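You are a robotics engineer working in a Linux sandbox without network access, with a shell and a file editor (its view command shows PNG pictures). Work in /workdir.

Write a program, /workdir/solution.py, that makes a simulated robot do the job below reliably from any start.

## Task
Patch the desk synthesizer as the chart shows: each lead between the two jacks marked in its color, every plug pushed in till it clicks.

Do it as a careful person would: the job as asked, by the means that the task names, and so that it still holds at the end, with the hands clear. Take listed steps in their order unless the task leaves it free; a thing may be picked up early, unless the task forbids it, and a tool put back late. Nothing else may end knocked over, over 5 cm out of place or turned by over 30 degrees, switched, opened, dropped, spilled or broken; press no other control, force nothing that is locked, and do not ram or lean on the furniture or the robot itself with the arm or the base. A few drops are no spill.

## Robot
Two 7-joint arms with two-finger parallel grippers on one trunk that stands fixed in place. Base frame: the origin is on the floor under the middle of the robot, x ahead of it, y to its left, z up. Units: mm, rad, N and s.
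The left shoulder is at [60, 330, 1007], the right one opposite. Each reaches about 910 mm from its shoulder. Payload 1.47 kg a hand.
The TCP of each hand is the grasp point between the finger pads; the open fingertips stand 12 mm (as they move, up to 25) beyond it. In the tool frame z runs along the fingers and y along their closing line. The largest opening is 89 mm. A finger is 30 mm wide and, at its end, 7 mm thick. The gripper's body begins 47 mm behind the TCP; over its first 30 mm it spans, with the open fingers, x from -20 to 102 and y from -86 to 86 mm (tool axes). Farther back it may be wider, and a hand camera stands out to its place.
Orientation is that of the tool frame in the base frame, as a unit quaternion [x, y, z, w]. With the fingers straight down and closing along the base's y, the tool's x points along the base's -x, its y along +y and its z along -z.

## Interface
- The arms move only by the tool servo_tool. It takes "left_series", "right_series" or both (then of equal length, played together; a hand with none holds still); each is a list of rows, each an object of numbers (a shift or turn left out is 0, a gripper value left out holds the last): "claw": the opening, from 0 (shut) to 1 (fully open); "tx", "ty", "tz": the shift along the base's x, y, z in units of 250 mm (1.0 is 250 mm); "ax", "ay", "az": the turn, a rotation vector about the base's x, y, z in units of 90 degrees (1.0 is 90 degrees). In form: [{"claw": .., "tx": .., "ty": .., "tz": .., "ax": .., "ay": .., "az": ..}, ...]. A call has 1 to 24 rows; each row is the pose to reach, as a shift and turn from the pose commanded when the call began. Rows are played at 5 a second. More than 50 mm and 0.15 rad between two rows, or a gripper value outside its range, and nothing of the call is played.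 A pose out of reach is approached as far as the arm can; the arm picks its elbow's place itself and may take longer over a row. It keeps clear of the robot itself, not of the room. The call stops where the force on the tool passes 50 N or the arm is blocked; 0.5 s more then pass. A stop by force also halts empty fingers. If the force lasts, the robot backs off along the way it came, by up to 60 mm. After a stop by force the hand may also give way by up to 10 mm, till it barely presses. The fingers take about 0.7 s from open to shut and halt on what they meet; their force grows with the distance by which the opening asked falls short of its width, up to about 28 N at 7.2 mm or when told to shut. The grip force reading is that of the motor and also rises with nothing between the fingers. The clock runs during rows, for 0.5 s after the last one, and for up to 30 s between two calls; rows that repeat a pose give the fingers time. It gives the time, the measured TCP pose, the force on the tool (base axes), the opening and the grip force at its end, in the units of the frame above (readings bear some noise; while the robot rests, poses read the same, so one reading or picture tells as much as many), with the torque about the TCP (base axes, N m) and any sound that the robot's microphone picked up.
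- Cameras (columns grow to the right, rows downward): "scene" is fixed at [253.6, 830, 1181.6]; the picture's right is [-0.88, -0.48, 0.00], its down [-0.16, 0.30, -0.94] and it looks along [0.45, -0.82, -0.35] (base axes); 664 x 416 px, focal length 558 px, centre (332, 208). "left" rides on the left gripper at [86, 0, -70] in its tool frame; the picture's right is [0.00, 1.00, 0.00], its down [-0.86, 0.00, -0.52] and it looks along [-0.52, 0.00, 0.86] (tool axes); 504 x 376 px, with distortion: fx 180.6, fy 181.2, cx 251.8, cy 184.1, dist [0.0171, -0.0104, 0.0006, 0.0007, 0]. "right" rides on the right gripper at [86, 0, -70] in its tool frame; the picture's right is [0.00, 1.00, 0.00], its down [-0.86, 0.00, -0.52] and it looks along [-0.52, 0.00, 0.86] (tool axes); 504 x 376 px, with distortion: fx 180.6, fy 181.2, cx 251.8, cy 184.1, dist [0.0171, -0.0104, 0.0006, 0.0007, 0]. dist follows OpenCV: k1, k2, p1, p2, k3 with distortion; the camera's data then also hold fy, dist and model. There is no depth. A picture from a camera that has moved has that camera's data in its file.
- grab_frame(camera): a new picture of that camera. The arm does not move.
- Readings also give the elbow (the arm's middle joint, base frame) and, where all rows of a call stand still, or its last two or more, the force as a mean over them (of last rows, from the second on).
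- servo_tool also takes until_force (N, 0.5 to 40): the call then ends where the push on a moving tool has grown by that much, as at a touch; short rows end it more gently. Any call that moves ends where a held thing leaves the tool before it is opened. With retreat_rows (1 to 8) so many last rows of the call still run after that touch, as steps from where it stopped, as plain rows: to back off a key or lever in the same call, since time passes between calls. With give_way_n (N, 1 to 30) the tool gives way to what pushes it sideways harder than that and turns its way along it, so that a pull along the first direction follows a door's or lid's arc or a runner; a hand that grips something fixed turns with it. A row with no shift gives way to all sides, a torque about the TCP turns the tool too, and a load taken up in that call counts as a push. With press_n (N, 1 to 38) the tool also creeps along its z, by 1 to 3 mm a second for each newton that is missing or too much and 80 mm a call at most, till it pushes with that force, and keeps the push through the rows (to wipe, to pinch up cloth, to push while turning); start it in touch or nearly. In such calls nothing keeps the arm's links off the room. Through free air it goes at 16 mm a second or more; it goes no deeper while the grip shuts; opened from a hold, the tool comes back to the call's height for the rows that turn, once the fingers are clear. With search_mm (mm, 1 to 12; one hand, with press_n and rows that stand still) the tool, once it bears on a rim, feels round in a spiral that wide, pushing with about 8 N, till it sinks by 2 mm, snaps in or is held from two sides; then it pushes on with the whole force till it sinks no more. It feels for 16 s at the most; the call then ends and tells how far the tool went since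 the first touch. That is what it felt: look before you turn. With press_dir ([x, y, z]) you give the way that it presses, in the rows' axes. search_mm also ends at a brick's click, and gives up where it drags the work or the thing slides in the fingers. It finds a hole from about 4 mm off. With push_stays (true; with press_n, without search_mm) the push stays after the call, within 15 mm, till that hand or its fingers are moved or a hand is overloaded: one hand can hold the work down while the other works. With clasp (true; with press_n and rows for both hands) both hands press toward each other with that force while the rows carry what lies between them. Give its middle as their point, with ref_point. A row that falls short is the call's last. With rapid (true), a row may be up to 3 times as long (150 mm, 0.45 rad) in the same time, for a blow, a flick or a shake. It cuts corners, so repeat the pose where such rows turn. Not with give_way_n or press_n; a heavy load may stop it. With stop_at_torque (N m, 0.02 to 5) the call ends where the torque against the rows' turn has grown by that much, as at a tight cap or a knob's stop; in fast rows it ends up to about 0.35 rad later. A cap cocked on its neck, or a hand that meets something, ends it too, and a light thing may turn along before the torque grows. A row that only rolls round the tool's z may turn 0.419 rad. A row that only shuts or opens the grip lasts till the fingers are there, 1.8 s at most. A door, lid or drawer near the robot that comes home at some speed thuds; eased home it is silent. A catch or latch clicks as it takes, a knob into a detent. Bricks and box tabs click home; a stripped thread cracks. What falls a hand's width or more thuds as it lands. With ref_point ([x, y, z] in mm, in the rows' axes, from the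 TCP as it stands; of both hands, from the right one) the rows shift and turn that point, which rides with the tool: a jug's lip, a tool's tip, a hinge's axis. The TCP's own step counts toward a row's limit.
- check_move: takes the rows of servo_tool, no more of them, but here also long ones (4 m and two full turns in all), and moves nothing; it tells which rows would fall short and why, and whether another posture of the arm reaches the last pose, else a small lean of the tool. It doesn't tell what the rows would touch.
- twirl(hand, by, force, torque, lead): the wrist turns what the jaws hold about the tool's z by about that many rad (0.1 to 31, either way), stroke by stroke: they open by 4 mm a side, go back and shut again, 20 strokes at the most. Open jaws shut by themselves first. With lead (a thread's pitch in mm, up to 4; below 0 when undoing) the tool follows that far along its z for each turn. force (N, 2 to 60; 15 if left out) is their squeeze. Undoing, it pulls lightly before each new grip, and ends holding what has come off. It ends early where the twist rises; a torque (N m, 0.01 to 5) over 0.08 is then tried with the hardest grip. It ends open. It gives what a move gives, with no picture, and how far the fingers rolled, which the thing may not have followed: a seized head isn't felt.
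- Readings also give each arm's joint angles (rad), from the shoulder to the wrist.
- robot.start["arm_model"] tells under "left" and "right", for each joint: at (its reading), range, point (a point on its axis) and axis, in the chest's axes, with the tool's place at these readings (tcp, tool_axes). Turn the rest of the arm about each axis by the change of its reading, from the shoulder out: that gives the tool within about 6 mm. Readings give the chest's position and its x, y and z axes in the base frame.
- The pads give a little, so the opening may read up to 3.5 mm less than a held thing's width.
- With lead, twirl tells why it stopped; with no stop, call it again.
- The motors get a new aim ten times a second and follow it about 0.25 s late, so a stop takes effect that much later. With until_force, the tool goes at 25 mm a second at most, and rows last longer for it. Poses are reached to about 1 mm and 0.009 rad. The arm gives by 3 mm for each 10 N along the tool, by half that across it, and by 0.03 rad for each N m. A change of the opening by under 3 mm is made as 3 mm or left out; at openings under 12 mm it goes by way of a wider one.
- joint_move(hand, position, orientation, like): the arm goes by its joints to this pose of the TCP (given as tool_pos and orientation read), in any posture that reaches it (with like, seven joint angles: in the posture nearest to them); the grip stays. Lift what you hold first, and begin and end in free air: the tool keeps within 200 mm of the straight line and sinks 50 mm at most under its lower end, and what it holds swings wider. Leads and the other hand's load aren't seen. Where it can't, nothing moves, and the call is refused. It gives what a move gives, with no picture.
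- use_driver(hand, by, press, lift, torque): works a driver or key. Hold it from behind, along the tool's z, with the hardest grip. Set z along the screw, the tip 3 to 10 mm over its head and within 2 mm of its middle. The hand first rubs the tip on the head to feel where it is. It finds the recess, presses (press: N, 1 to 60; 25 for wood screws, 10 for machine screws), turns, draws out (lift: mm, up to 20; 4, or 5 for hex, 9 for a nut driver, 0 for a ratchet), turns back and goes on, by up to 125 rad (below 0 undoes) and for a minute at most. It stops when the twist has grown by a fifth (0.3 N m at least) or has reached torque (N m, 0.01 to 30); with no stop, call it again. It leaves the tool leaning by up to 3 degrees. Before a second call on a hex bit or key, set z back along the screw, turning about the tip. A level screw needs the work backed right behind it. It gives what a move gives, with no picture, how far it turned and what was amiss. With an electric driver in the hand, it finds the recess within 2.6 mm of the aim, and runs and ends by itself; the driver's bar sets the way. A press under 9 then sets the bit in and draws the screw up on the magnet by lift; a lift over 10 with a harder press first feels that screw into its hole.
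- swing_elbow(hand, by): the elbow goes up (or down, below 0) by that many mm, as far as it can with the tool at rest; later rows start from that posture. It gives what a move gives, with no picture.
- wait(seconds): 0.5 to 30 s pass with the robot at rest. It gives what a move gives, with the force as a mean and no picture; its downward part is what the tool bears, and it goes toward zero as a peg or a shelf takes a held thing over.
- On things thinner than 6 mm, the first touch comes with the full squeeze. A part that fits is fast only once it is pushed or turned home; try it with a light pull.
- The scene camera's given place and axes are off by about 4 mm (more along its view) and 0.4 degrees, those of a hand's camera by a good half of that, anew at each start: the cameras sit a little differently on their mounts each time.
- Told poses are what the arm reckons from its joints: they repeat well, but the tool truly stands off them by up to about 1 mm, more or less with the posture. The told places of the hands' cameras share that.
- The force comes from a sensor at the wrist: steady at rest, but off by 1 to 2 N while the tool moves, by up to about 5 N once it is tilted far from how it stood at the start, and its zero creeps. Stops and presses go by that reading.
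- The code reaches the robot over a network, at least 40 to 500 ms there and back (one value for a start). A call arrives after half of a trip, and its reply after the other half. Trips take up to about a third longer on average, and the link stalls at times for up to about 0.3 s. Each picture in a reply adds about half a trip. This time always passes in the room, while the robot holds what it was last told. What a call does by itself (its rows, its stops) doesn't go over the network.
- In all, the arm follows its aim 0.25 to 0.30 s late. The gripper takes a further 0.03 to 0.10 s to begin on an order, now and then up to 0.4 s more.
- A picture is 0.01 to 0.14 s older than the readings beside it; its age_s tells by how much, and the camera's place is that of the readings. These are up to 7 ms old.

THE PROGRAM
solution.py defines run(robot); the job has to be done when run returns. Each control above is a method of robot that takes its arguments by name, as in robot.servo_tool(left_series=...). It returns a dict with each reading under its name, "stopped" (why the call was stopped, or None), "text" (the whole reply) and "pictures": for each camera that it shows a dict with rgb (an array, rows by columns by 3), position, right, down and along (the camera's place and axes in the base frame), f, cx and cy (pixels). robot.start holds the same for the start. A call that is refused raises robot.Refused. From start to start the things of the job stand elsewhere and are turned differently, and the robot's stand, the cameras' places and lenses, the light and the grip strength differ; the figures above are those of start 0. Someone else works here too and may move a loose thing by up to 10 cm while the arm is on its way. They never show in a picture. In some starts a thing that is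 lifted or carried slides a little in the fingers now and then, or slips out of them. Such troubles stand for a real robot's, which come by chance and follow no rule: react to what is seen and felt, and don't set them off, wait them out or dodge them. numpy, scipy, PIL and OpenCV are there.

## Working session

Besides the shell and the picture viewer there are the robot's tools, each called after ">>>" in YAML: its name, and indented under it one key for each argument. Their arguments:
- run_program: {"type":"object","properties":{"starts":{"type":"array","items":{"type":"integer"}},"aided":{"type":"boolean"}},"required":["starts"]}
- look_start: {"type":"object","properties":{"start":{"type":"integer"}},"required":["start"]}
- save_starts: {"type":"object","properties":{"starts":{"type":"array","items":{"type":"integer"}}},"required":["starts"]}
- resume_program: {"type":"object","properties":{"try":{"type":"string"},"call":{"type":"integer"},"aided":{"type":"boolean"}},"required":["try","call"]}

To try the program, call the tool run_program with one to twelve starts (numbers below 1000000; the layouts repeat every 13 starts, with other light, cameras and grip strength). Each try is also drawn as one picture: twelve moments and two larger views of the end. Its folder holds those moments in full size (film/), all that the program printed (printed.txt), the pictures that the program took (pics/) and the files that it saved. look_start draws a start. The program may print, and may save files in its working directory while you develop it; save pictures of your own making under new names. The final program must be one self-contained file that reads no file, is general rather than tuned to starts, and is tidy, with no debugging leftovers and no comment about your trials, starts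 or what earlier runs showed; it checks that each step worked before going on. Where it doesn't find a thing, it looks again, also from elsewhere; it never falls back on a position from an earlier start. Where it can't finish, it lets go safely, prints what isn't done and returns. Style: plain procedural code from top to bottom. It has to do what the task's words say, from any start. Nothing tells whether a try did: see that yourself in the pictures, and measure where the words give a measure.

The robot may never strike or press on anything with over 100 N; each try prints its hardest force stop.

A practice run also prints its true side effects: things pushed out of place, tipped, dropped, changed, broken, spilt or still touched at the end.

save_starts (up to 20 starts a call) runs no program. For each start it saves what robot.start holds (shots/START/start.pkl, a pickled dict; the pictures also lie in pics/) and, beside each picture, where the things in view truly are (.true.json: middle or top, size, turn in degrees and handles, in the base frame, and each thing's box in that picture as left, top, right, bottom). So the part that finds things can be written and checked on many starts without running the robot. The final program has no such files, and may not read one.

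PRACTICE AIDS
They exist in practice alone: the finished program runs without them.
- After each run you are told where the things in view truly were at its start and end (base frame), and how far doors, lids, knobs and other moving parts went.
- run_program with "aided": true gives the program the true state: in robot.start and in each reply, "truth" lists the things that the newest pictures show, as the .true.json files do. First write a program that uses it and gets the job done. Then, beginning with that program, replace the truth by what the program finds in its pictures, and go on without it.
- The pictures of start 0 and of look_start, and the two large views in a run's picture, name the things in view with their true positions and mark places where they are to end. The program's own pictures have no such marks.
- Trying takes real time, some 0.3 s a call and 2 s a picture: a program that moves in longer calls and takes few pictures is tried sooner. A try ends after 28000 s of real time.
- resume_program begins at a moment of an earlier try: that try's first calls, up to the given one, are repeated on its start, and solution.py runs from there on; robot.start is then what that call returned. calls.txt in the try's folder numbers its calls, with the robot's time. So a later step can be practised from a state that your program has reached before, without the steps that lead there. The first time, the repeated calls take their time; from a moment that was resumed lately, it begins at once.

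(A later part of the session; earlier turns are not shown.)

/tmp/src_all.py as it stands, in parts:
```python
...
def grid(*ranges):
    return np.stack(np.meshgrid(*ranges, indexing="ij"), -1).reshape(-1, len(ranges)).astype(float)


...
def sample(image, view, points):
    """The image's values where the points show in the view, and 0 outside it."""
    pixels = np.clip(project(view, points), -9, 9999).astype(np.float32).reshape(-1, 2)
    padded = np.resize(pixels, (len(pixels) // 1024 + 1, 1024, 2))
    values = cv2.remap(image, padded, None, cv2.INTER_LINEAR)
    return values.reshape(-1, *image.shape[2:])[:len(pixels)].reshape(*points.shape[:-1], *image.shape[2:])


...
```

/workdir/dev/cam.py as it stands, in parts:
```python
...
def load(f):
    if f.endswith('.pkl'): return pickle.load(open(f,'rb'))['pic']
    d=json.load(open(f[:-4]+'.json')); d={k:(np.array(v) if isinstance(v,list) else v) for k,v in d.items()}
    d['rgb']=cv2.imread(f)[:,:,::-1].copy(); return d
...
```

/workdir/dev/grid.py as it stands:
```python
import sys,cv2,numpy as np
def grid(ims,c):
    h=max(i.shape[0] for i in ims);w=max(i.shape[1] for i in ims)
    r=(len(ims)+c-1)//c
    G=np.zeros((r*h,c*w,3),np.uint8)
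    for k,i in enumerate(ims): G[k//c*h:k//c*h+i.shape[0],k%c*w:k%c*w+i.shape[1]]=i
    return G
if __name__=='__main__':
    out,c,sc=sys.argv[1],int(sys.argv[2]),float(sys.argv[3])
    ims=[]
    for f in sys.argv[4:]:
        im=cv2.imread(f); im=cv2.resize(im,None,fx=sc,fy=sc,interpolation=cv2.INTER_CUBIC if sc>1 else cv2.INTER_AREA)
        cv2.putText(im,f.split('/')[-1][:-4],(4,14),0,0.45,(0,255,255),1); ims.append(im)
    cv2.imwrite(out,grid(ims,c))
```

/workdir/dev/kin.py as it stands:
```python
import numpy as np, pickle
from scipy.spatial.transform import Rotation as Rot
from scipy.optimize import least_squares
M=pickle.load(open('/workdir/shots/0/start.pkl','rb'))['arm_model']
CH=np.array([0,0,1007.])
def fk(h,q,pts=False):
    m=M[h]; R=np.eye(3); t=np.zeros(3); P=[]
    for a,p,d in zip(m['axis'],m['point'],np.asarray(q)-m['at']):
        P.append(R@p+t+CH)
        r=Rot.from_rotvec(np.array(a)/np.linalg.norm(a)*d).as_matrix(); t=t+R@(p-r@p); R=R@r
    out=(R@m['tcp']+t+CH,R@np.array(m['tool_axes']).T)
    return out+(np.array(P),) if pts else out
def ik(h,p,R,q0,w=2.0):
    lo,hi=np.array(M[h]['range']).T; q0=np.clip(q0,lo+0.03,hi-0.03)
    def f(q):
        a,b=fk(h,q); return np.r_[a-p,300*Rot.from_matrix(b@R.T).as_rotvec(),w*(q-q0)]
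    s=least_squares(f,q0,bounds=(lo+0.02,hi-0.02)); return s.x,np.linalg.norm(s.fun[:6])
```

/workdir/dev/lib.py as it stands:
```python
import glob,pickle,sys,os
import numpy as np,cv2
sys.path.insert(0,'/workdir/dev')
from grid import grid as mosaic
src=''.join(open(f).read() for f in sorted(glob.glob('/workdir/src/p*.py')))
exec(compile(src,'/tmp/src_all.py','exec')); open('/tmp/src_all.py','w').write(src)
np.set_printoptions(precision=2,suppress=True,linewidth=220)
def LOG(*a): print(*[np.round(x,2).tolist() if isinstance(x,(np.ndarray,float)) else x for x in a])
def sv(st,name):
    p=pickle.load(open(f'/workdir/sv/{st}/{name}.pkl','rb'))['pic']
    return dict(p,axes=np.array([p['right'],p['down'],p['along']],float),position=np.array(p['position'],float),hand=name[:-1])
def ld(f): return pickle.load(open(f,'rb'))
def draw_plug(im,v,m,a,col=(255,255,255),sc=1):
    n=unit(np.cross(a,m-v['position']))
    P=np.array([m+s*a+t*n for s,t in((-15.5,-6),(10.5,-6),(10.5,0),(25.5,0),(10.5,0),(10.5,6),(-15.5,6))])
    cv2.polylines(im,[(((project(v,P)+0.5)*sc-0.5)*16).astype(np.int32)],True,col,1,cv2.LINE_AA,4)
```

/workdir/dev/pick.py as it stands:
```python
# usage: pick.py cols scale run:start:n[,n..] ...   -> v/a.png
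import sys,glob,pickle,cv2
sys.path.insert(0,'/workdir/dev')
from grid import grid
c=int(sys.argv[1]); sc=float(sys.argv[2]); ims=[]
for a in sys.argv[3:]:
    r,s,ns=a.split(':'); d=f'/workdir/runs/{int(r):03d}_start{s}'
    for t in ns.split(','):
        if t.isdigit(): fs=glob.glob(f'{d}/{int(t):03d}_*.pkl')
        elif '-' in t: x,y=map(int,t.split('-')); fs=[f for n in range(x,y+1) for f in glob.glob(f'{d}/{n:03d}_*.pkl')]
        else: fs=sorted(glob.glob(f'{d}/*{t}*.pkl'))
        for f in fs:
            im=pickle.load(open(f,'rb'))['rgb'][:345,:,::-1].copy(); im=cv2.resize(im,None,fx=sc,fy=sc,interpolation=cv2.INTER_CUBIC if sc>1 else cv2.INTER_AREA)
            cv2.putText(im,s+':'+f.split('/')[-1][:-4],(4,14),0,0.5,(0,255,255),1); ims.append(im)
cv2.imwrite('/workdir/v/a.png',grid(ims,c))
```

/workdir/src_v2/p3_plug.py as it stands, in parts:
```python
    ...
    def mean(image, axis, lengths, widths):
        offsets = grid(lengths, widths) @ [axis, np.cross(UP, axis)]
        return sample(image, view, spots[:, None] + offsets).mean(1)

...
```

```bash
cd /workdir && awk '$2>1372 && $2<1396' runs/033_start18/calls.txt; python3 dev/pick.py 4 0.9 34:21:101-112; grep -E "refused" runs/033_start*/printed.txt | cut -c1-200; for s in 15 16 21 18; do grep -v " look " runs/033_start$s/log.txt | grep -B60 refused | grep -E "posture|refused|elbow" | tail -4; done
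```

```text
956 1372.6 s servo_tool
957 1373.8 s servo_tool
958 1374.7 s servo_tool
959 1375.6 s servo_tool
960 1376.7 s servo_tool
961 1378.5 s servo_tool
962 1380.2 s servo_tool
963 1382.9 s servo_tool
964 1385.0 s servo_tool
965 1387.7 s servo_tool
966 1392.4 s servo_tool
967 1392.6 s grab_frame
968 1394.6 s servo_tool
runs/033_start15/printed.txt:green 2; blue 2; red 2; yellow 2; purple 2; orange lead: the robot refused joint_move: it found no way there; nothing moved
runs/033_start16/printed.txt:green 2; blue 2; red 2; yellow 2; purple 2; orange lead: the robot refused joint_move: it found no way there; nothing moved
runs/033_start18/printed.txt:red lead: the robot refused joint_move: it found no way there; nothing moved
runs/033_start18/printed.txt:red lead: the robot refused joint_move: it found no way there; nothing moved
runs/033_start21/printed.txt:green 2; blue lead: the robot refused joint_move: it found no way there; nothing moved
 724.9 posture left [0.293, 0.483, -0.749, 2.513, -1.002, -1.527, 0.394] [233.0, 315.1, 1248.3]
 822.4 posture left [0.415, 0.541, -0.876, 2.506, -0.963, -1.581, 0.447] [241.0, 294.1, 1241.1]
 825.7 posture left [-0.021, 0.03, -0.007, 2.335, 0.101, 0.164, -0.122] [120.9, 332.2, 1298.1]
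 848.2 TROUBLE orange the robot refused joint_move: it found no way there; nothing moved 2.9 29.9
 670.3 posture left [0.234, 0.457, -0.684, 2.52, -1.007, -1.496, 0.367] [229.0, 324.1, 1251.9]
 772.1 posture left [0.244, 0.459, -0.696, 2.522, -1.005, -1.503, 0.372] [228.7, 322.9, 1252.3]
 775.4 posture left [0.068, 0.028, -0.096, 2.337, 0.108, 0.166, -0.131] [120.9, 331.1, 1298.1]
 802.5 TROUBLE orange the robot refused joint_move: it found no way there; nothing moved 3.3 30.0
 244.0 posture right [-0.031, 0.391, -0.407, 2.538, -1.037, -1.403, 0.291] [215.1, -356.1, 1260.1]
 342.6 posture right [0.208, 0.443, -0.656, 2.529, -1.007, -1.485, 0.356] [226.2, -328.1, 1253.9]
 345.7 posture right [-0.03, 0.03, 0.0, 2.332, 0.084, 0.169, -0.106] [120.9, -332.0, 1297.8]
 371.1 TROUBLE blue the robot refused joint_move: it found no way there; nothing moved 29.9 2.7
 725.6 posture right [-0.215, 0.087, -0.023, 2.227, 0.546, 0.269, -0.721] [136.0, -347.9, 1294.0]
 729.6 posture right [-0.007, -0.056, 0.22, 2.162, -0.264, 0.452, 0.414] [95.1, -319.0, 1302.1]
 733.2 posture right [-0.082, -0.051, -0.009, 2.264, 0.159, 0.321, -0.222] [97.2, -333.8, 1302.0]
 734.1 TROUBLE red the robot refused joint_move: it found no way there; nothing moved 88.5 88.8
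```

View /workdir/v/a.png

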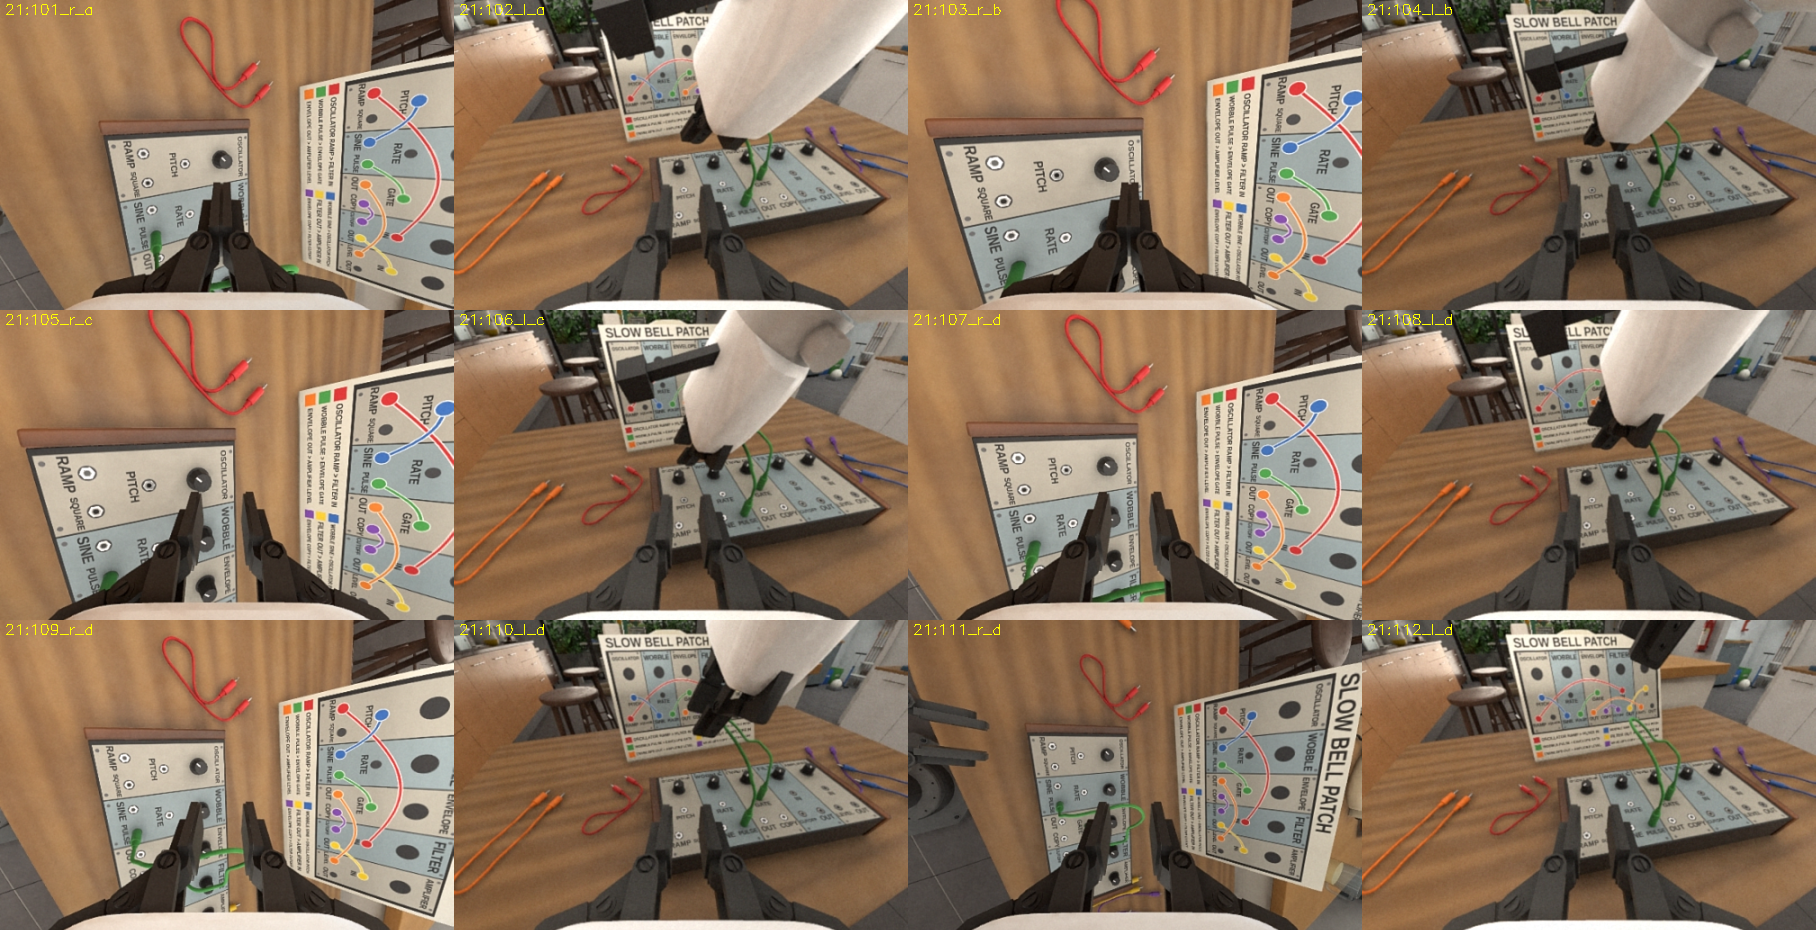

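```bash
cd /workdir && cat > dev/t11.py <<'E'
import glob,pickle,sys,numpy as np
np.set_printoptions(precision=0,suppress=True)
for d in sorted(glob.glob('runs/%s_start*'%sys.argv[1])):
    out=[]
    for f in sorted(glob.glob(d+'/*end_*.pkl')):
        v=pickle.load(open(f,'rb')); c=f.split('_')[-1][:-4]; T=v.get('truth') or []
        if len(sys.argv)>2: print(T[:3]); sys.exit()
        L=[np.array(t['middle']) for t in T if t.get('name','').startswith(c+' patch')]
        P=[np.array(t['middle']) for t in T if t.get('name','').startswith(c+' plug')]
        if L and len(P)==2:
            o=L[0]-np.mean(P,0)-[0,0,25]; out.append('%s %s %.0f'%(c[:3],o,np.degrees(np.arctan2(o[0],o[2]))))
    print(d[5:],' | '.join(out))
E
python3 dev/t11.py 033 x; python3 dev/t11.py 033; python3 dev/t11.py 032
```

```text
[{'name': 'red patch lead', 'centre': [587.0, 303.0, 745.0], 'corners': [[522.0, 286.0, 742.0], [528.0, 266.0, 742.0], [664.0, 328.0, 745.0], [652.0, 345.0, 746.0]], 'top_z': 749.0}, {'name': 'red plug', 'centre': [670.0, 361.0, 746.0], 'size': [12.0, 12.0, 51.0], 'yaw': 132.0, 'tilt': 90, 'foot_top_z': [740.0, 752.0]}, {'name': 'red plug', 'centre': [687.0, 333.0, 747.0], 'size': [12.0, 12.0, 51.0], 'yaw': 103.0, 'tilt': 94, 'foot_top_z': [739.0, 755.0]}]Traceback (most recent call last):
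  File "/workdir/dev/t11.py", line 8, in <module>
    L=[np.array(t['middle']) for t in T if t.get('name','').startswith(c+' patch')]
                ~^^^^^^^^^^
KeyError: 'middle'
Traceback (most recent call last):
  File "/workdir/dev/t11.py", line 8, in <module>
    L=[np.array(t['middle']) for t in T if t.get('name','').startswith(c+' patch')]
                ~^^^^^^^^^^
KeyError: 'middle'
```

```bash
cd /workdir && sed -i "s/t\['middle'\]/t['centre']/g" dev/t11.py && python3 dev/t11.py 033; python3 dev/t11.py 032; cat dev/moved.py | head -30
```

```text
033_start14 gre [44. 28. 39.] 49 | blu [58. -7. 24.] 67 | red [27.  6. 44.] 32 | yel [24. -3. 69.] 20 | ora [40. -2. 57.] 35
033_start15 gre [46. 11. 51.] 42 | blu [ 48. -19.  47.] 45 | red [27.  3. 47.] 30 | yel [ 22. -10.  70.] 18 | ora [  0. -22.  69.] 0
033_start16 gre [50. 23. 36.] 54 | blu [ 51. -23.  25.] 64 | red [26. -0. 46.] 29 | yel [27. -4. 69.] 21 | ora [20. -5. 69.] 16
033_start18 gre [52. 14. 35.] 56 | blu [ 49. -22.  38.] 52 | yel [ 22. -12.  67.] 19 | pur [ 46. -23.  51.] 42 | ora [ 10. -40.  54.] 11
033_start19 gre [49.  8. 40.] 51 | blu [ 50. -24.  34.] 56 | red [26. -2. 47.] 29 | yel [ 14. -16.  70.] 12 | ora [30. -8. 61.] 26
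033_start20 gre [46. 19. 48.] 44 | blu [ 46. -15.  46.] 45 | red [21. -2. 52.] 22 | yel [ 28. -12.  66.] 23 | ora [34. -1. 60.] 29
033_start21 gre [42. 10. 52.] 39 | blu [-10.  -1.  76.] -8
033_start25 gre [50. 15. 40.] 52 | blu [ 46. -18.  45.] 46 | red [27.  2. 46.] 30 | yel [ 30. -10.  67.] 24 | ora [35. -5. 61.] 30
032_start0 gre [50.  9. 44.] 48 | blu [ 43. -29.  43.] 45 | ora [ 36. -10.  58.] 32
032_start11 gre [48. 18. 42.] 49 | blu [ 42. -15.  50.] 40 | red [26.  6. 47.] 28 | ora [39.  0. 56.] 35
032_start12 
032_start2 gre [43. 12. 49.] 41 | blu [ 48. -16.  51.] 43 | red [27.  3. 46.] 30
032_start3 gre [50. 16. 41.] 50 | blu [ 49. -22.  35.] 54 | red [26. -0. 45.] 30 | ora [34. -8. 61.] 29
032_start5 gre [51.  8. 38.] 53 | blu [ 48. -24.  42.] 49
032_start6 gre [52. -6. 33.] 57 | blu [ 48. -19.  37.] 53 | ora [34. -9. 60.] 30
032_start8 gre [48. 20. 42.] 49 | blu [ 44. -30.  43.] 45
import sys,glob,pickle,numpy as np
for d in sorted(glob.glob('/workdir/runs/'+sys.argv[1]+'*')):
    last={}; 
    for f in sorted(glob.glob(d+'/*.pkl')):
        v=pickle.load(open(f,'rb'))
        for t in v.get('truth') or []:
            n=t['name']
            if 'plug' in n or 'lead' in n: continue
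            c=np.array(t['centre'],float)
            if n in last and np.linalg.norm(c-last[n][0])>1.5: print(d[-2:],n,last[n][0],last[n][1],'->',c,f.split('/')[-1])
            last[n]=(c,f.split('/')[-1])
    print(d,list(last))
```

```bash
cd /workdir && awk '$2>498 && $2<526' runs/033_start18/calls.txt; grep -v " push " runs/033_start18/log.txt | awk '$1>335 && $1<550' | grep -v -E "panel|front" | cut -c1-190
```

```text
337 500.9 s servo_tool
338 502.7 s servo_tool
339 508.2 s servo_tool
340 509.7 s servo_tool
341 512.6 s servo_tool
342 516.7 s servo_tool
343 519.3 s servo_tool
344 520.6 s servo_tool
345 521.6 s servo_tool
346 525.1 s servo_tool
 341.0 look 56 left end_blue
 343.9 posture left [0.241, 0.469, -0.693, 2.515, -1.005, -1.511, 0.367] [231.7, 321.9, 1250.0]
 343.9 lying red [([672.0, 222.0, 745.6], 0.98), ([684.0, 276.0, 745.6], 0.98)]
 343.9 hold left red 0.57 144.17 243.85 4.0 1 False [556.0, 312.0, 741.58] [0.87, -0.5, 0.0]
 343.9 lying red []
 347.5 posture left [-0.061, 0.03, 0.03, 2.335, 0.086, 0.168, -0.11] [121.1, 332.2, 1298.1]
 349.0 look 57 left table
 349.0 lying red [([680.0, 266.0, 745.6], 1.0), ([678.0, 228.0, 745.6], 1.0)]
 349.0 hold left red -0.04 59.96 153.35 4.0 1 False [622.0, 244.0, 741.58] [0.98, -0.17, 0.0]
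 351.3 posture left [-0.232, 0.087, -0.007, 2.227, 0.545, 0.269, -0.728] [135.9, 348.3, 1294.0]
 352.3 look 58 left table
 352.3 lying red [([678.0, 266.0, 745.6], 1.0), ([674.0, 228.0, 745.6], 1.0)]
 352.3 hold left red -0.1 46.63 144.86 4.0 1 False [630.0, 238.0, 741.58] [0.98, -0.17, 0.0]
 357.4 look 59 left near_red
 358.9 look 60 left near_red
 360.3 look 61 left near_red
 360.3 near0 134 0.96
 360.3 near [6.13, 4.87, 12.0] [0.97, -0.26, 0.0] 0.9511698
 365.4    ! servo_tool stopped in row 2 (left hand): the force on the tool changed by as much as was asked; the c None
 365.4 touch [-0.57, 0.35, 0.54] [0.4, 0.3, 0.6]
 366.5 picked 7.5
 369.5 TROUBLE red the fingers missed the cable 15.9 30.0
 369.5 look 62 left trouble
 369.5 look 63 right trouble
 369.5 lying red [([678.0, 266.0, 745.6], 1.0), ([674.0, 228.0, 745.6], 1.0)]
 369.5 hold left red -0.29 62.93 152.94 4.0 1 False [614.0, 240.0, 741.58] [1.0, -0.09, 0.0]
 369.5 lying red []
 372.7 posture left [0.068, 0.031, -0.096, 2.328, 0.14, 0.178, -0.161] [121.0, 330.8, 1298.1]
 374.3 look 64 left table
 374.3 lying red [([680.0, 266.0, 745.6], 1.0), ([680.0, 230.0, 745.6], 0.99)]
 374.3 hold left red -0.29 133.67 200.23 4.0 1 False [552.0, 256.0, 741.58] [0.98, -0.17, 0.0]
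 376.7 posture left [-0.105, 0.087, -0.133, 2.225, 0.557, 0.269, -0.73] [136.0, 345.0, 1294.0]
 377.6 look 65 left table
 377.6 lying red [([682.0, 266.0, 745.6], 1.0), ([676.0, 230.0, 745.6], 1.0)]
 377.6 hold left red -0.29 133.82 193.78 4.0 1 False [546.0, 242.0, 741.58] [1.0, -0.09, 0.0]
 381.0 posture left [0.091, -0.056, 0.119, 2.168, -0.257, 0.438, 0.408] [94.9, 321.0, 1301.9]
 381.9 look 66 left table
 381.9 lying red [([680.0, 266.0, 745.6], 1.0), ([678.0, 232.0, 745.6], 0.99)]
 381.9 hold left red -0.18 170.56 244.84 4.0 1 False [514.0, 282.0, 741.58] [0.97, -0.26, 0.0]
 386.2 look 67 left near_red
 387.9 look 68 left near_red
 389.3 look 69 left near_red
 389.3 near0 277 0.62
 389.3 near [14.93, -7.12, 36.0] [0.94, -0.34, 0.0] 0.6195898
 394.0 touch [0.04, -0.67, -4.36] [0.0, 0.2, 0.0]
 395.1 picked 2.7
 396.8 raised 2.7 [0.1, 0.3, -0.4]
 403.8 look 70 left up_red
 403.8 lifted 2.7 [-0.4, -0.7, -0.8] [-0.012, -0.08, 0.0, 1.525, 0.332, 1.166, -1.559]
 403.8 TROUBLE red it has to be laid out and taken again 2.7 30.0
 403.8 look 71 left trouble
 403.8 look 72 right trouble
 410.6 posture right [-0.002, 0.391, -0.44, 2.536, -1.044, -1.407, 0.3] [216.2, -352.8, 1260.0]
 410.6 put down 401.84
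 436.8 design [745.0, -100.0, 796.7, -0.14] 1.93
 445.8 posture right [-0.066, 0.374, -0.374, 2.539, -1.049, -1.377, 0.29] [210.8, -359.1, 1262.1]
 445.8 lying red [([682.0, 266.0, 746.0], 1.0), ([678.0, 232.0, 746.0], 0.99)]
 445.8 hold left red -0.09 54.14 155.04 4.0 1 False [628.0, 248.0, 741.97] [0.97, -0.26, 0.0]
 445.8 lying red []
 448.8 posture left [-1.712, -0.394, 1.669, 2.244, 1.059, 0.396, -0.817] [128.0, 221.0, 1276.0]
 450.1 look 77 left table
 450.1 lying red [([654.0, 338.0, 746.0], 1.0), ([698.0, 390.0, 746.0], 1.0)]
 450.1 hold left red 0.88 134.63 322.84 4.0 1 False [556.0, 400.0, 741.97] [0.42, -0.91, 0.0]
 456.3 look 78 left near_red
 457.9 look 79 left near_red
 459.2 look 80 left near_red
 459.2 near0 105 0.95
 459.2 near [1.76, -0.89, 6.0] [0.34, -0.94, 0.0] 0.9177785
 464.1    ! servo_tool stopped in row 2 (left hand): the force on the tool changed by as much as was asked; the c None
 464.1 touch [-0.18, 0.22, -0.06] [-0.1, -0.4, 0.2]
 465.2 picked 2.7
 466.9 raised 2.7 [0.1, -0.3, -0.8]
 473.4 look 81 left up_red
 473.4 lifted 2.7 [-0.1, -0.4, -0.9] [-2.131, 0.243, 2.018, 1.578, 0.253, 1.101, -1.752]
 474.7 posture right [-0.068, 0.374, -0.374, 2.539, -1.051, -1.379, 0.288] [210.8, -359.1, 1262.1]
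 483.9 look 82 right far_red
 486.4 look 83 right far_red
 486.4 hanging red [660.01, 60.06, 1048.66] [-0.25, 0.24, -0.94] 0.04 [659.1, 59.28, 1048.48] [-0.13, 0.37, -0.92] 0.01
 488.6 look 84 right close_red
 491.7 look 85 right close_red
 493.9 look 86 right close_red
 493.9 hanging red [659.75, 59.86, 1047.83] [-0.27, 0.23, -0.93] 0.03
 493.9 legs [165.49]
 493.9 TROUBLE red it has to be laid out and taken again 2.7 69.6
 493.9 look 87 left trouble
 493.9 look 88 right trouble
 500.9 posture right [-0.208, 0.356, -0.23, 2.545, -1.07, -1.335, 0.26] [204.0, -372.8, 1264.0]
 500.9 put down 491.76
 520.6    ! servo_tool None thud
 532.5 design [745.0, -100.0, 796.7, -0.14] 1.92
 541.9 posture right [-0.271, 0.36, -0.166, 2.545, -1.072, -1.33, 0.244] [204.0, -379.2, 1263.1]
 541.9 lying red [([654.0, 338.0, 745.9], 1.0), ([698.0, 390.0, 745.9], 1.0)]
 541.9 hold left red 0.88 134.63 322.72 4.0 1 False [556.0, 400.0, 741.94] [0.42, -0.91, 0.0]
 541.9 lying red []
 544.5 posture left [-2.45, -0.04, 2.429, 2.332, 0.199, 0.173, -0.204] [122.0, 324.0, 1298.0]
 545.8 look 93 left table
 545.8 lying red []
 548.0 posture left [-2.615, -0.124, 2.372, 2.211, 0.731, 0.307, -0.853] [141.9, 324.0, 1293.1]
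 548.9 look 94 left table
 548.9 lying red []
```

```bash
cd /workdir && python3 dev/pick.py 4 0.9 33:18:57,61,66,69,70,77,80,81,82,83,93,94
```

```text
(no output)
```

View /workdir/v/a.png

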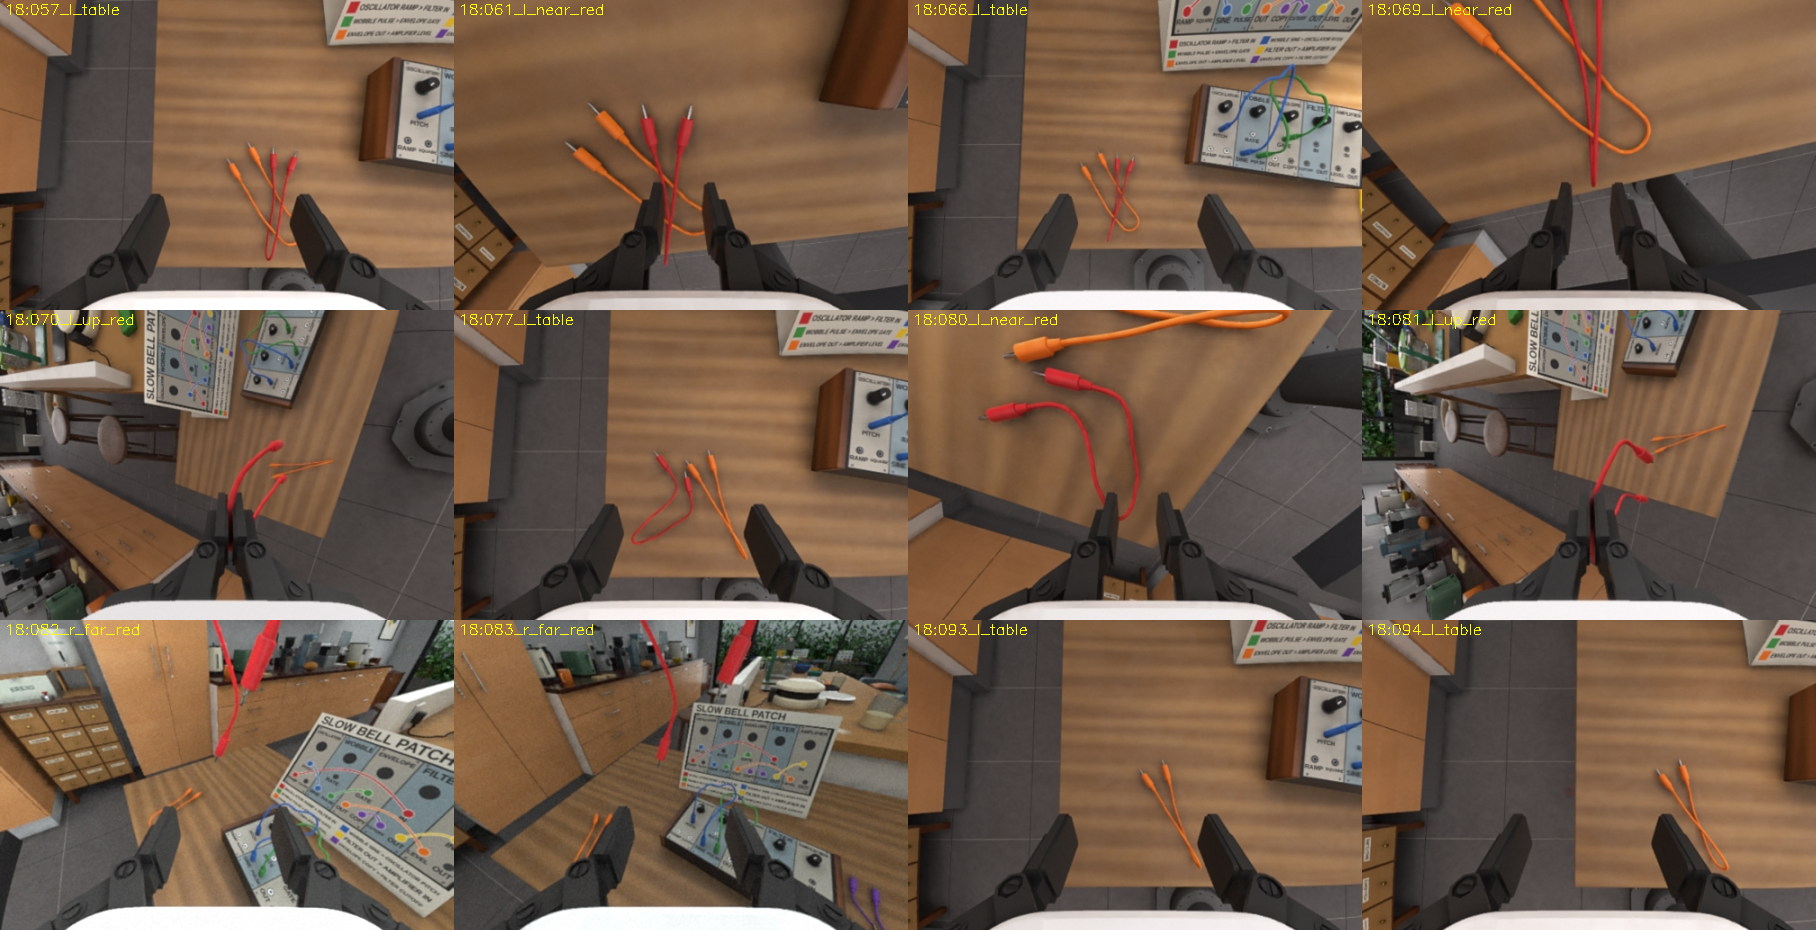

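```bash
cd /workdir && cat > dev/t12.py <<'E'
from lib import *
ims=[]
for L in range(13):
    ds=[d for d in sorted(glob.glob('/workdir/runs/0[23]*_start*')) if int(d.split('start')[1])%13==L and glob.glob(d+'/001_l_table.pkl') and glob.glob(d+'/002_r_table.pkl')]
    if not ds: print(L,'none'); continue
    d=ds[-1]; a=ld(d+'/001_l_table.pkl'); b=ld(d+'/002_r_table.pkl')
    P=grid(np.arange(1200,400,-4),np.arange(900,-901,-4),[740]).reshape(200,451,3)
    A=sample(a['rgb'],a,P); B=sample(b['rgb'],b,P); im=np.where(P[...,1:2]>0,A,B)[...,::-1].copy()
    for y in range(-800,801,100): cv2.line(im,((900-y)//4,0),((900-y)//4,12 if y%500 else 200),(0,255,255),1)
    cv2.putText(im,str(L),(4,190),0,0.6,(0,255,255),2); ims.append(im)
cv2.imwrite('/workdir/v/a.png',mosaic(ims,3))
E
cd dev && python3 t12.py
```

```text
4 none
9 none
10 none
```

View /workdir/v/a.png

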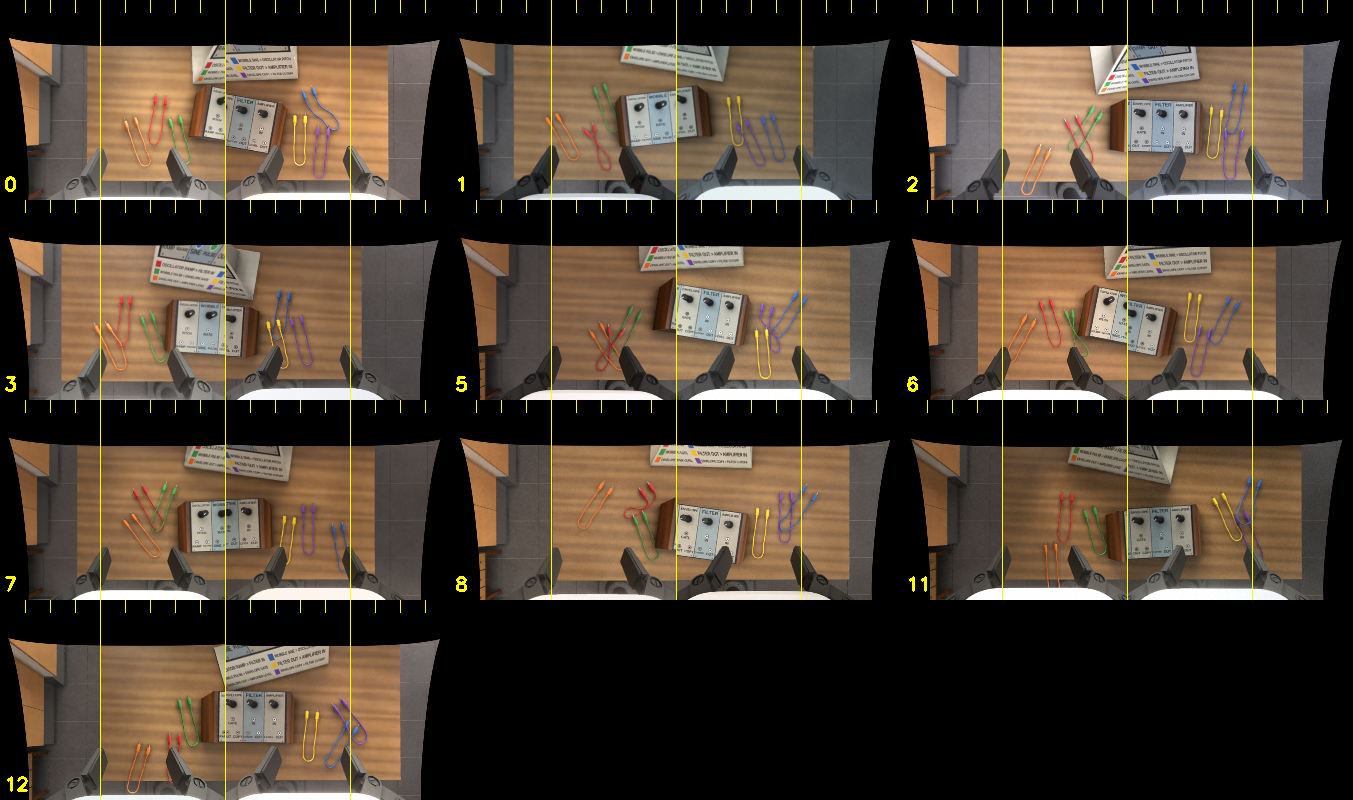

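```bash
cd /workdir && grep -E "slipped|  opening|thud|pop" runs/02[6-9]*/log.txt runs/03[0-3]*/log.txt | cut -c1-170; cat runs/02[8-9]*/log.txt runs/03[0-3]*/log.txt | grep TROUBLE | sed -E 's/^ *[0-9.]+ TROUBLE [a-z]+ //; s/ [0-9.]+ [0-9.]+$//' | sort | uniq -c; cat runs/03[0-3]*/log.txt | grep -c lifted
```

```text
runs/032_start0/log.txt: 608.6    ! servo_tool None thud
runs/032_start6/log.txt: 138.5    ! servo_tool None pop
runs/032_start6/log.txt: 625.3    ! servo_tool None thud
runs/032_start8/log.txt: 643.0    ! servo_tool None thud
runs/033_start18/log.txt: 520.6    ! servo_tool None thud
runs/033_start18/log.txt:1387.7    ! servo_tool None pop, thud
runs/033_start21/log.txt: 559.5    ! servo_tool None pop, pop
runs/033_start21/log.txt:1056.6    ! servo_tool None thud, thud
      1 Trouble('no hanging plug is to be seen') 0.0 70.4 t):
     12 a hand could not get to its place
      7 it has to be laid out and taken again
     16 the fingers missed the cable
     11 the lead is not to be seen on the table
      8 the robot refused joint_move: it found no way there; nothing moved
      4 the synthesizer is not to be seen
     53 the synthesizer is not where it was
90
```

```bash
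cd /workdir && cat src/p2_panel.py
```

```text
# ---------------------------------------------------------------- the panel and the chart

def design_score(view, middles, axes, knob_height):
    """How well the panel's design, with its blue and grey stripes and dark knobs, shows at each of the middles."""
    logs = cv2.GaussianBlur(np.log(view["rgb"].astype(np.float32) + 10), (0, 0), 1.0)
    blueness, lightness = logs[..., 2] - logs[..., 0], logs.mean(2)

    def at(image, points):
        return sample(image, view, middles[:, None] + points @ axes)

    borders = grid(MODULES[:4] + 34, [-68, -30, 10, 45], [0])
    steps = (at(blueness, borders + [7, 0, 0]) - at(blueness, borders - [7, 0, 0])) * np.repeat([1, -1, 1, -1], 4)
    dark = np.minimum(at(lightness, KNOBS + [22, 0, 0]), at(lightness, KNOBS - [22, 0, 0])) - at(lightness, KNOBS + [0, 0, knob_height])
    return np.clip(steps / 0.2, -1, 1).mean(1) + np.clip(dark / 0.7, -0.3, 1).mean(1)


def search_design(view, middles, axes_at, knob_height):
    """The middle and azimuth at which the design shows best, or None."""
    best, best_score = None, 1.2
    for azimuth in np.radians(np.arange(-40, 41, 4)):
        scores = design_score(view, middles, axes_at(azimuth), knob_height)
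        if scores.max() > best_score:
            best, best_score = np.append(middles[scores.argmax()], azimuth), scores.max()
    LOG('design', best, float(best_score))  #DBG
    return best


def hole_map(view, panel, step=0.5):
    """The panel seen from straight above, with high values at small dark spots; also its points."""
    across, back = np.arange(-190, 190, step), np.arange(-105, 105, step)
    points = on_panel(panel, grid(across, back, [0])).reshape(len(across), len(back), 3)
    light = np.log(sample(view["rgb"].astype(np.float32).mean(2), view, points) + 15)
    light = cv2.GaussianBlur(light, (0, 0), 0.7 / step)
    ring = [np.roll(light, np.round(3.3 / step * heading(angle)[:2]).astype(int), (0, 1)) for angle in np.arange(12) * np.pi / 6]
    return np.min(ring, 0) - light, light, points


def find_holes(view, panel, least_depth=0.15):
    """The places, at the panel's height, of the small dark spots in a view: jacks, screws and some strays."""
    depth, light, points = hole_map(view, panel)
    peaks = (depth == cv2.dilate(depth, np.ones((9, 9)))) & (depth > least_depth)
    holes = []
    for i, j in np.argwhere(peaks[5:-5, 5:-5]):
        window = np.s_[i:i + 11, j:j + 11]
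        level = np.exp(light[i + 5, j + 5]) * (0.3 + 0.7 * np.exp(depth[i + 5, j + 5]))
        weight = np.clip(level - np.exp(light[window]), 0, None) * (np.hypot(*np.ogrid[-5:6, -5:6]) < 4.5)
        holes.append(np.tensordot(weight, points[window], 2) / weight.sum())
    return np.array(holes).reshape(-1, 3)


def match_marks(view, panel, reach):
    """The jacks and screws that show within reach of where they are expected: their numbers and pixels."""
    holes = find_holes(view, panel)
    if not len(holes):
        return np.zeros(0, int), np.zeros((0, 2))
    flat = (holes - panel[:3]) @ board_axes(panel[3])[:2].T
    best, best_votes = None, -1
    for spin, scale in itertools.product(np.linspace(-1, 1, 9) * reach / 200, 1 + np.linspace(-1, 1, 5) * reach / 300):
        gaps = flat - scale * (MARKS @ turn(spin * UP))[:, None, :2]
        for shift in gaps[np.linalg.norm(gaps, axis=2) < reach]:
            misses = np.linalg.norm(gaps - shift, axis=2)
            votes = np.clip(1 - (misses.min(1) / 2.5) ** 2, 0, 1).sum()
            if votes > best_votes:
                best, best_votes = misses, votes
    if best is None:
        return np.zeros(0, int), np.zeros((0, 2))
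    numbers = np.flatnonzero(best.min(1) < 2.5)
    return numbers, project(view, holes[best.argmin(1)[numbers]])


def fit_panel(views, panel, reach, play):
    """Fit the panel's place and both cameras' mounting errors to the marks in the views.

    play scales how far the cameras may sit from where the views have them.
    Gives the panel, the errors by hand and the count of marks that agree."""
    matches = [match_marks(view, panel, reach) for view in views]
    spread = play * np.array([2, 2, 4, 0.005, 0.005, 0.005] * 2)

    def misses(x):
        errors = {"left": x[4:10], "right": x[10:]}
        return np.vstack([project(remounted(view, errors[view["hand"]]), on_panel(x[:4], MARKS[numbers])) - pixels
                          for view, (numbers, pixels) in zip(views, matches)])

    def residuals(x):
        return np.r_[misses(x).ravel() / 0.5, x[4:] / spread, (x[:4] - panel) / [20, 20, 5 * play ** 2, 0.1]]

    x = least_squares(residuals, np.r_[panel, np.zeros(12)], loss="soft_l1", x_scale=np.r_[1, 1, 1, 0.01, spread]).x
    LOG('panel', x[:3], np.degrees(x[3]), x[4:7], np.degrees(x[7:10]), x[10:13], np.degrees(x[13:]), [len(n) for n, _ in matches], float(np.median(np.linalg.norm(misses(x), axis=1))) if len(misses(x)) else 0)  #DBG
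    return x[:4], {"left": x[4:10], "right": x[10:]}, int(np.sum(np.linalg.norm(misses(x), axis=1) < 1.5))


def search_panel(view):
    middles = grid(np.arange(560, 880, 5), np.arange(-260, 261, 5), [TABLE_HEIGHT + PANEL_RISE])
    return search_design(view, middles, board_axes, 10)


def read_chart(view, table):
    """The two jacks marked in each colour, and the chart's place; None where it can't be read."""
    middles = grid(np.arange(800, 1150, 7), np.arange(-300, 301, 6), [table + CHART_RISE])
    found = search_design(view, middles, lambda azimuth: CHART_SCALE * board_axes(azimuth, np.pi / 2 - CHART_LEAN), 0)
    if found is None:
        return None
    maps = np.dstack([dot_map(view, colour) for colour in HUES])
    disc = np.array([4 * heading(angle) for angle in np.arange(6) * np.pi / 3] + [np.zeros(3)])
    best, best_score = None, -1
    for change in grid(np.arange(-12, 13, 4), np.arange(-6, 7, 3), np.arange(-9, 10, 3), np.radians([-4, -2, 0, 2, 4])):
        chart = np.append(found + change, CHART_LEAN)
        marks = sample(maps, view, on_chart(chart, JACKS[:, None] + disc)).mean(1)
        score = np.sort(marks, 0)[-2:].sum()
        if score > best_score:
            best, best_score = (chart, marks), score
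    chart, marks = best
    order = np.argsort(-marks, 0)
    ranked = np.take_along_axis(marks, order, 0)
    LOG('chart', chart, ranked[:3])  #DBG
    if np.any(ranked[1] < ranked[2] + 0.25) or len(set(order[:2].ravel())) < 2 * len(HUES):
        return None
    return {colour: sorted(order[:2, k], key=lambda jack: JACKS[jack, 0]) for k, colour in enumerate(HUES)}, chart


def dot_map(view, colour):
    """For each pixel, how well it matches a colour as printed on the chart."""
    hue, saturation, _ = hsv(view)
    gaps = np.array([abs((hue - middle + 180) % 360 - 180) for middle in (358, 24, 49, 125, 217, 275)])
    return (gaps.argmin(0) == list(HUES).index(colour)) * ramp(saturation, 0.22, 0.42)
```

```bash
cd /workdir && for a in "032_start0 590 612" "032_start6 120 140" "032_start6 605 628" "032_start8 625 646"; do set -- $a; echo == $a; awk -v a=$2 -v b=$3 '$1>a && $1<b' runs/$1/log.txt | grep -v " push " | cut -c1-150 | tail -9; done; grep -c "not where it was" runs/0*/log.txt | grep -v ":0"
```

```text
== 032_start0 590 612
 595.3 look 118 right up_yellow
 599.0 lifted 3.1 [0.4, 0.5, 0.0] [0.159, 0.061, 0.318, 1.539, 0.045, 0.709, -1.14]
 603.0 posture left [0.002, 0.386, -0.443, 2.539, -1.042, -1.401, 0.307] [213.9, 351.9, 1261.1]
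 608.6    ! servo_tool None thud
 608.6 look 119 left far_yellow
 611.2 look 120 left far_yellow
 611.2 hanging yellow [655.62, -41.87, 1010.33] [0.06, 0.02, -1.0] 0.04 [654.38, -40.86, 1011.48] [0.21, -0.13, -0.97] 0.03
== 032_start6 120 140
 124.2 look 25 right far_green
 124.2 hanging green [639.93, -9.04, 896.97] [0.06, -0.14, -0.99] 0.02 [665.16, 58.87, 806.42] [-0.03, -0.01, -1.0] 0.04
 126.4 look 26 right close_green
 129.4 look 27 right close_green
 131.3 look 28 right close_green
 131.3 hanging green [665.55, 58.73, 805.02] [-0.0, -0.01, -1.0] 0.01 [665.47, 58.7, 805.08] [-0.01, 0.0, -1.0] 0.02
 136.1 caught 12.4 [-12.77, 0.77, 13.65] [-0.95, 0.0, 0.3] from pinch [35.18, 8.62, -201.93] [-0.0, -0.01, -1.0]
 136.1 legs [178.87, 175.14]
 138.5    ! servo_tool None pop
== 032_start6 605 628
 609.9 touch [-0.09, -0.17, -0.28] [-0.1, 0.2, 0.5]
 610.9 picked 3.2
 612.5 raised 3.2 [-0.1, 0.4, -0.2]
 620.6 look 121 right up_yellow
 623.9 lifted 3.2 [-0.3, 0.1, -0.1] [0.068, 0.061, 0.415, 1.543, 0.021, 0.705, -1.122]
 623.9 TROUBLE yellow the robot refused joint_move: it found no way there; nothing moved 2.8 3.2
 623.9 look 122 left trouble
 623.9 look 123 right trouble
 625.3    ! servo_tool None thud
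== 032_start8 625 646
 626.3 touch [0.21, -0.38, 0.33] [0.0, 0.3, 0.0]
 627.4 picked 3.2
 629.0 raised 3.2 [-0.3, 0.4, 0.0]
 636.9 look 117 right up_yellow
 641.1 lifted 3.2 [-0.3, 0.4, -0.8] [0.213, 0.056, 0.264, 1.546, 0.035, 0.702, -1.127]
 641.1 TROUBLE yellow the robot refused joint_move: it found no way there; nothing moved 2.8 3.2
 641.1 look 118 left trouble
 641.1 look 119 right trouble
 643.0    ! servo_tool None thud
runs/032_start0/log.txt:14
runs/032_start11/log.txt:8
runs/032_start2/log.txt:1
runs/032_start3/log.txt:10
runs/032_start5/log.txt:1
runs/032_start6/log.txt:13
runs/032_start8/log.txt:6
```

```bash
cd /workdir/dev && python3 -c "
from kin import *
np.set_printoptions(precision=2,suppress=True)
print(M['left']['range'])
for h,q in (('right',[-0.157,1.045,0.239,2.025,-0.75,-1.646,-0.368]),('left',[0.925,1.201,-0.459,1.728,0.113,-1.431,0.281])):
    p,R,P=fk(h,q,True); print(p,R[:,2]); print(P.round())
"; cd ..; grep -v " look " runs/033_start18/log.txt | awk '$1>1067 && $1<1192' | grep -v -E "panel|push" | cut -c1-220;  cat runs/03[23]*/log.txt | grep caught | sed -E 's/.*from pinch \[[^]]*\] //' | tr -d '[],' | awk '{print sqrt($1*$1+$2*$2)}' | sort -n | awk '{a[NR]=$1} END{print NR, a[int(NR/2)], a[int(NR*.9)], a[int(NR*.97)], a[NR]}'
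```

```text
[[-3.05433, 3.05433], [-2.02458, 2.05949], [-3.05433, 3.05433], [-0.05236, 3.15905], [-3.05433, 3.05433], [-1.65806, 3.10669], [-3.05433, 3.05433]]
[ 618.04 -164.46  922.14] [0.74 0.61 0.27]
[[  60. -330. 1007.]
 [  60. -330. 1007.]
 [ 310. -370. 1154.]
 [ 338. -361. 1110.]
 [ 446. -297.  782.]
 [ 446. -297.  782.]
 [ 507. -256.  881.]]
[619.85 -73.95 889.71] [ 0.76 -0.63  0.15]
[[  60.  330. 1007.]
 [  60.  330. 1007.]
 [ 224.  112. 1113.]
 [ 253.  112. 1069.]
 [ 458.   98.  784.]
 [ 458.   98.  784.]
 [ 506.   21.  868.]]
1067.2    ! servo_tool None snap
1078.1 hanging purple [642.81, -86.38, 871.76] [0.3, -0.12, -0.95] 0.03 [675.17, -138.5, 810.79] [-0.03, 0.02, -1.0] 0.14
1085.1 hanging purple [643.0, -86.41, 870.82] [0.41, -0.19, -0.89] 0.04 [642.14, -85.65, 871.59] [0.36, -0.12, -0.92] 0.07
1085.1 legs [178.62, 116.66]
1090.1    ! servo_tool stopped in row 5 (left hand): the arm was blocked; the commanded pose is now the measured  None
1090.1 short [(array([ 10.62605408,  -3.20742233, -10.23100841]), array([0.00208697, 0.00227832, 0.00166203]))] [[0.925, 1.201, -0.459, 1.728, 0.113, -1.431, 0.281]]
1092.6    ! servo_tool stopped in row 3 (left hand): the arm was blocked (hand on something outside); the command None
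1092.6 short [(array([  8.02605408,  -1.30742233, -10.63100841]), array([0.00063479, 0.00270421, 0.00286512]))] [[0.92, 1.203, -0.454, 1.716, 0.11, -1.422, 0.278]]
1092.6 TROUBLE purple a hand could not get to its place 30.0 2.7
1099.0 posture left [0.251, 0.464, -0.703, 2.519, -1.005, -1.506, 0.374] [230.2, 321.1, 1250.9]
1104.2 design [735.0, -95.0, 796.7, -0.14] 1.81
1114.8 posture left [0.201, 0.438, -0.653, 2.522, -1.023, -1.473, 0.365] [225.1, 328.9, 1254.9]
1124.1 hanging purple [642.42, -85.74, 871.03] [0.34, -0.12, -0.93] 0.03 [676.0, -139.36, 809.73] [-0.0, 0.0, -1.0] 0.13
1131.4 hanging purple [642.58, -86.22, 869.86] [0.41, -0.2, -0.89] 0.04 [641.7, -85.57, 871.04] [0.36, -0.12, -0.93] 0.09
1131.4 legs [178.62, 117.28]
1136.2    ! servo_tool stopped in row 5 (left hand): the arm was blocked; the commanded pose is now the measured  None
1136.2 short [(array([ 13.04662897,  -6.8999002 , -12.65600191]), array([0.00445577, 0.00278237, 0.00225309]))] [[0.716, 1.127, -0.175, 1.749, -0.028, -1.452, 0.054]]
1138.7 caught 12.9 [-12.82, -0.14, 16.08] [-0.95, 0.0, 0.31] from pinch [-2.36, 33.67, -138.56] [0.41, -0.2, -0.89]
1142.5 hole [-0.36, 0.12, -0.0] 6
1150.0 down [-0.19, -0.1, 8.98] [0.1, -0.3, 3.9]
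1164.2    ! servo_tool stopped in row 10 (left hand): it sank and bears again, or is held from two sides; the com None
1164.2 search [4.21, -2.4, 1.78] [1.1, 0.2, 2.8]
1181.7 shoulder 6.9
1191.9    ! servo_tool None snap
192 0.07 0.215407 0.527731 0.711126
```

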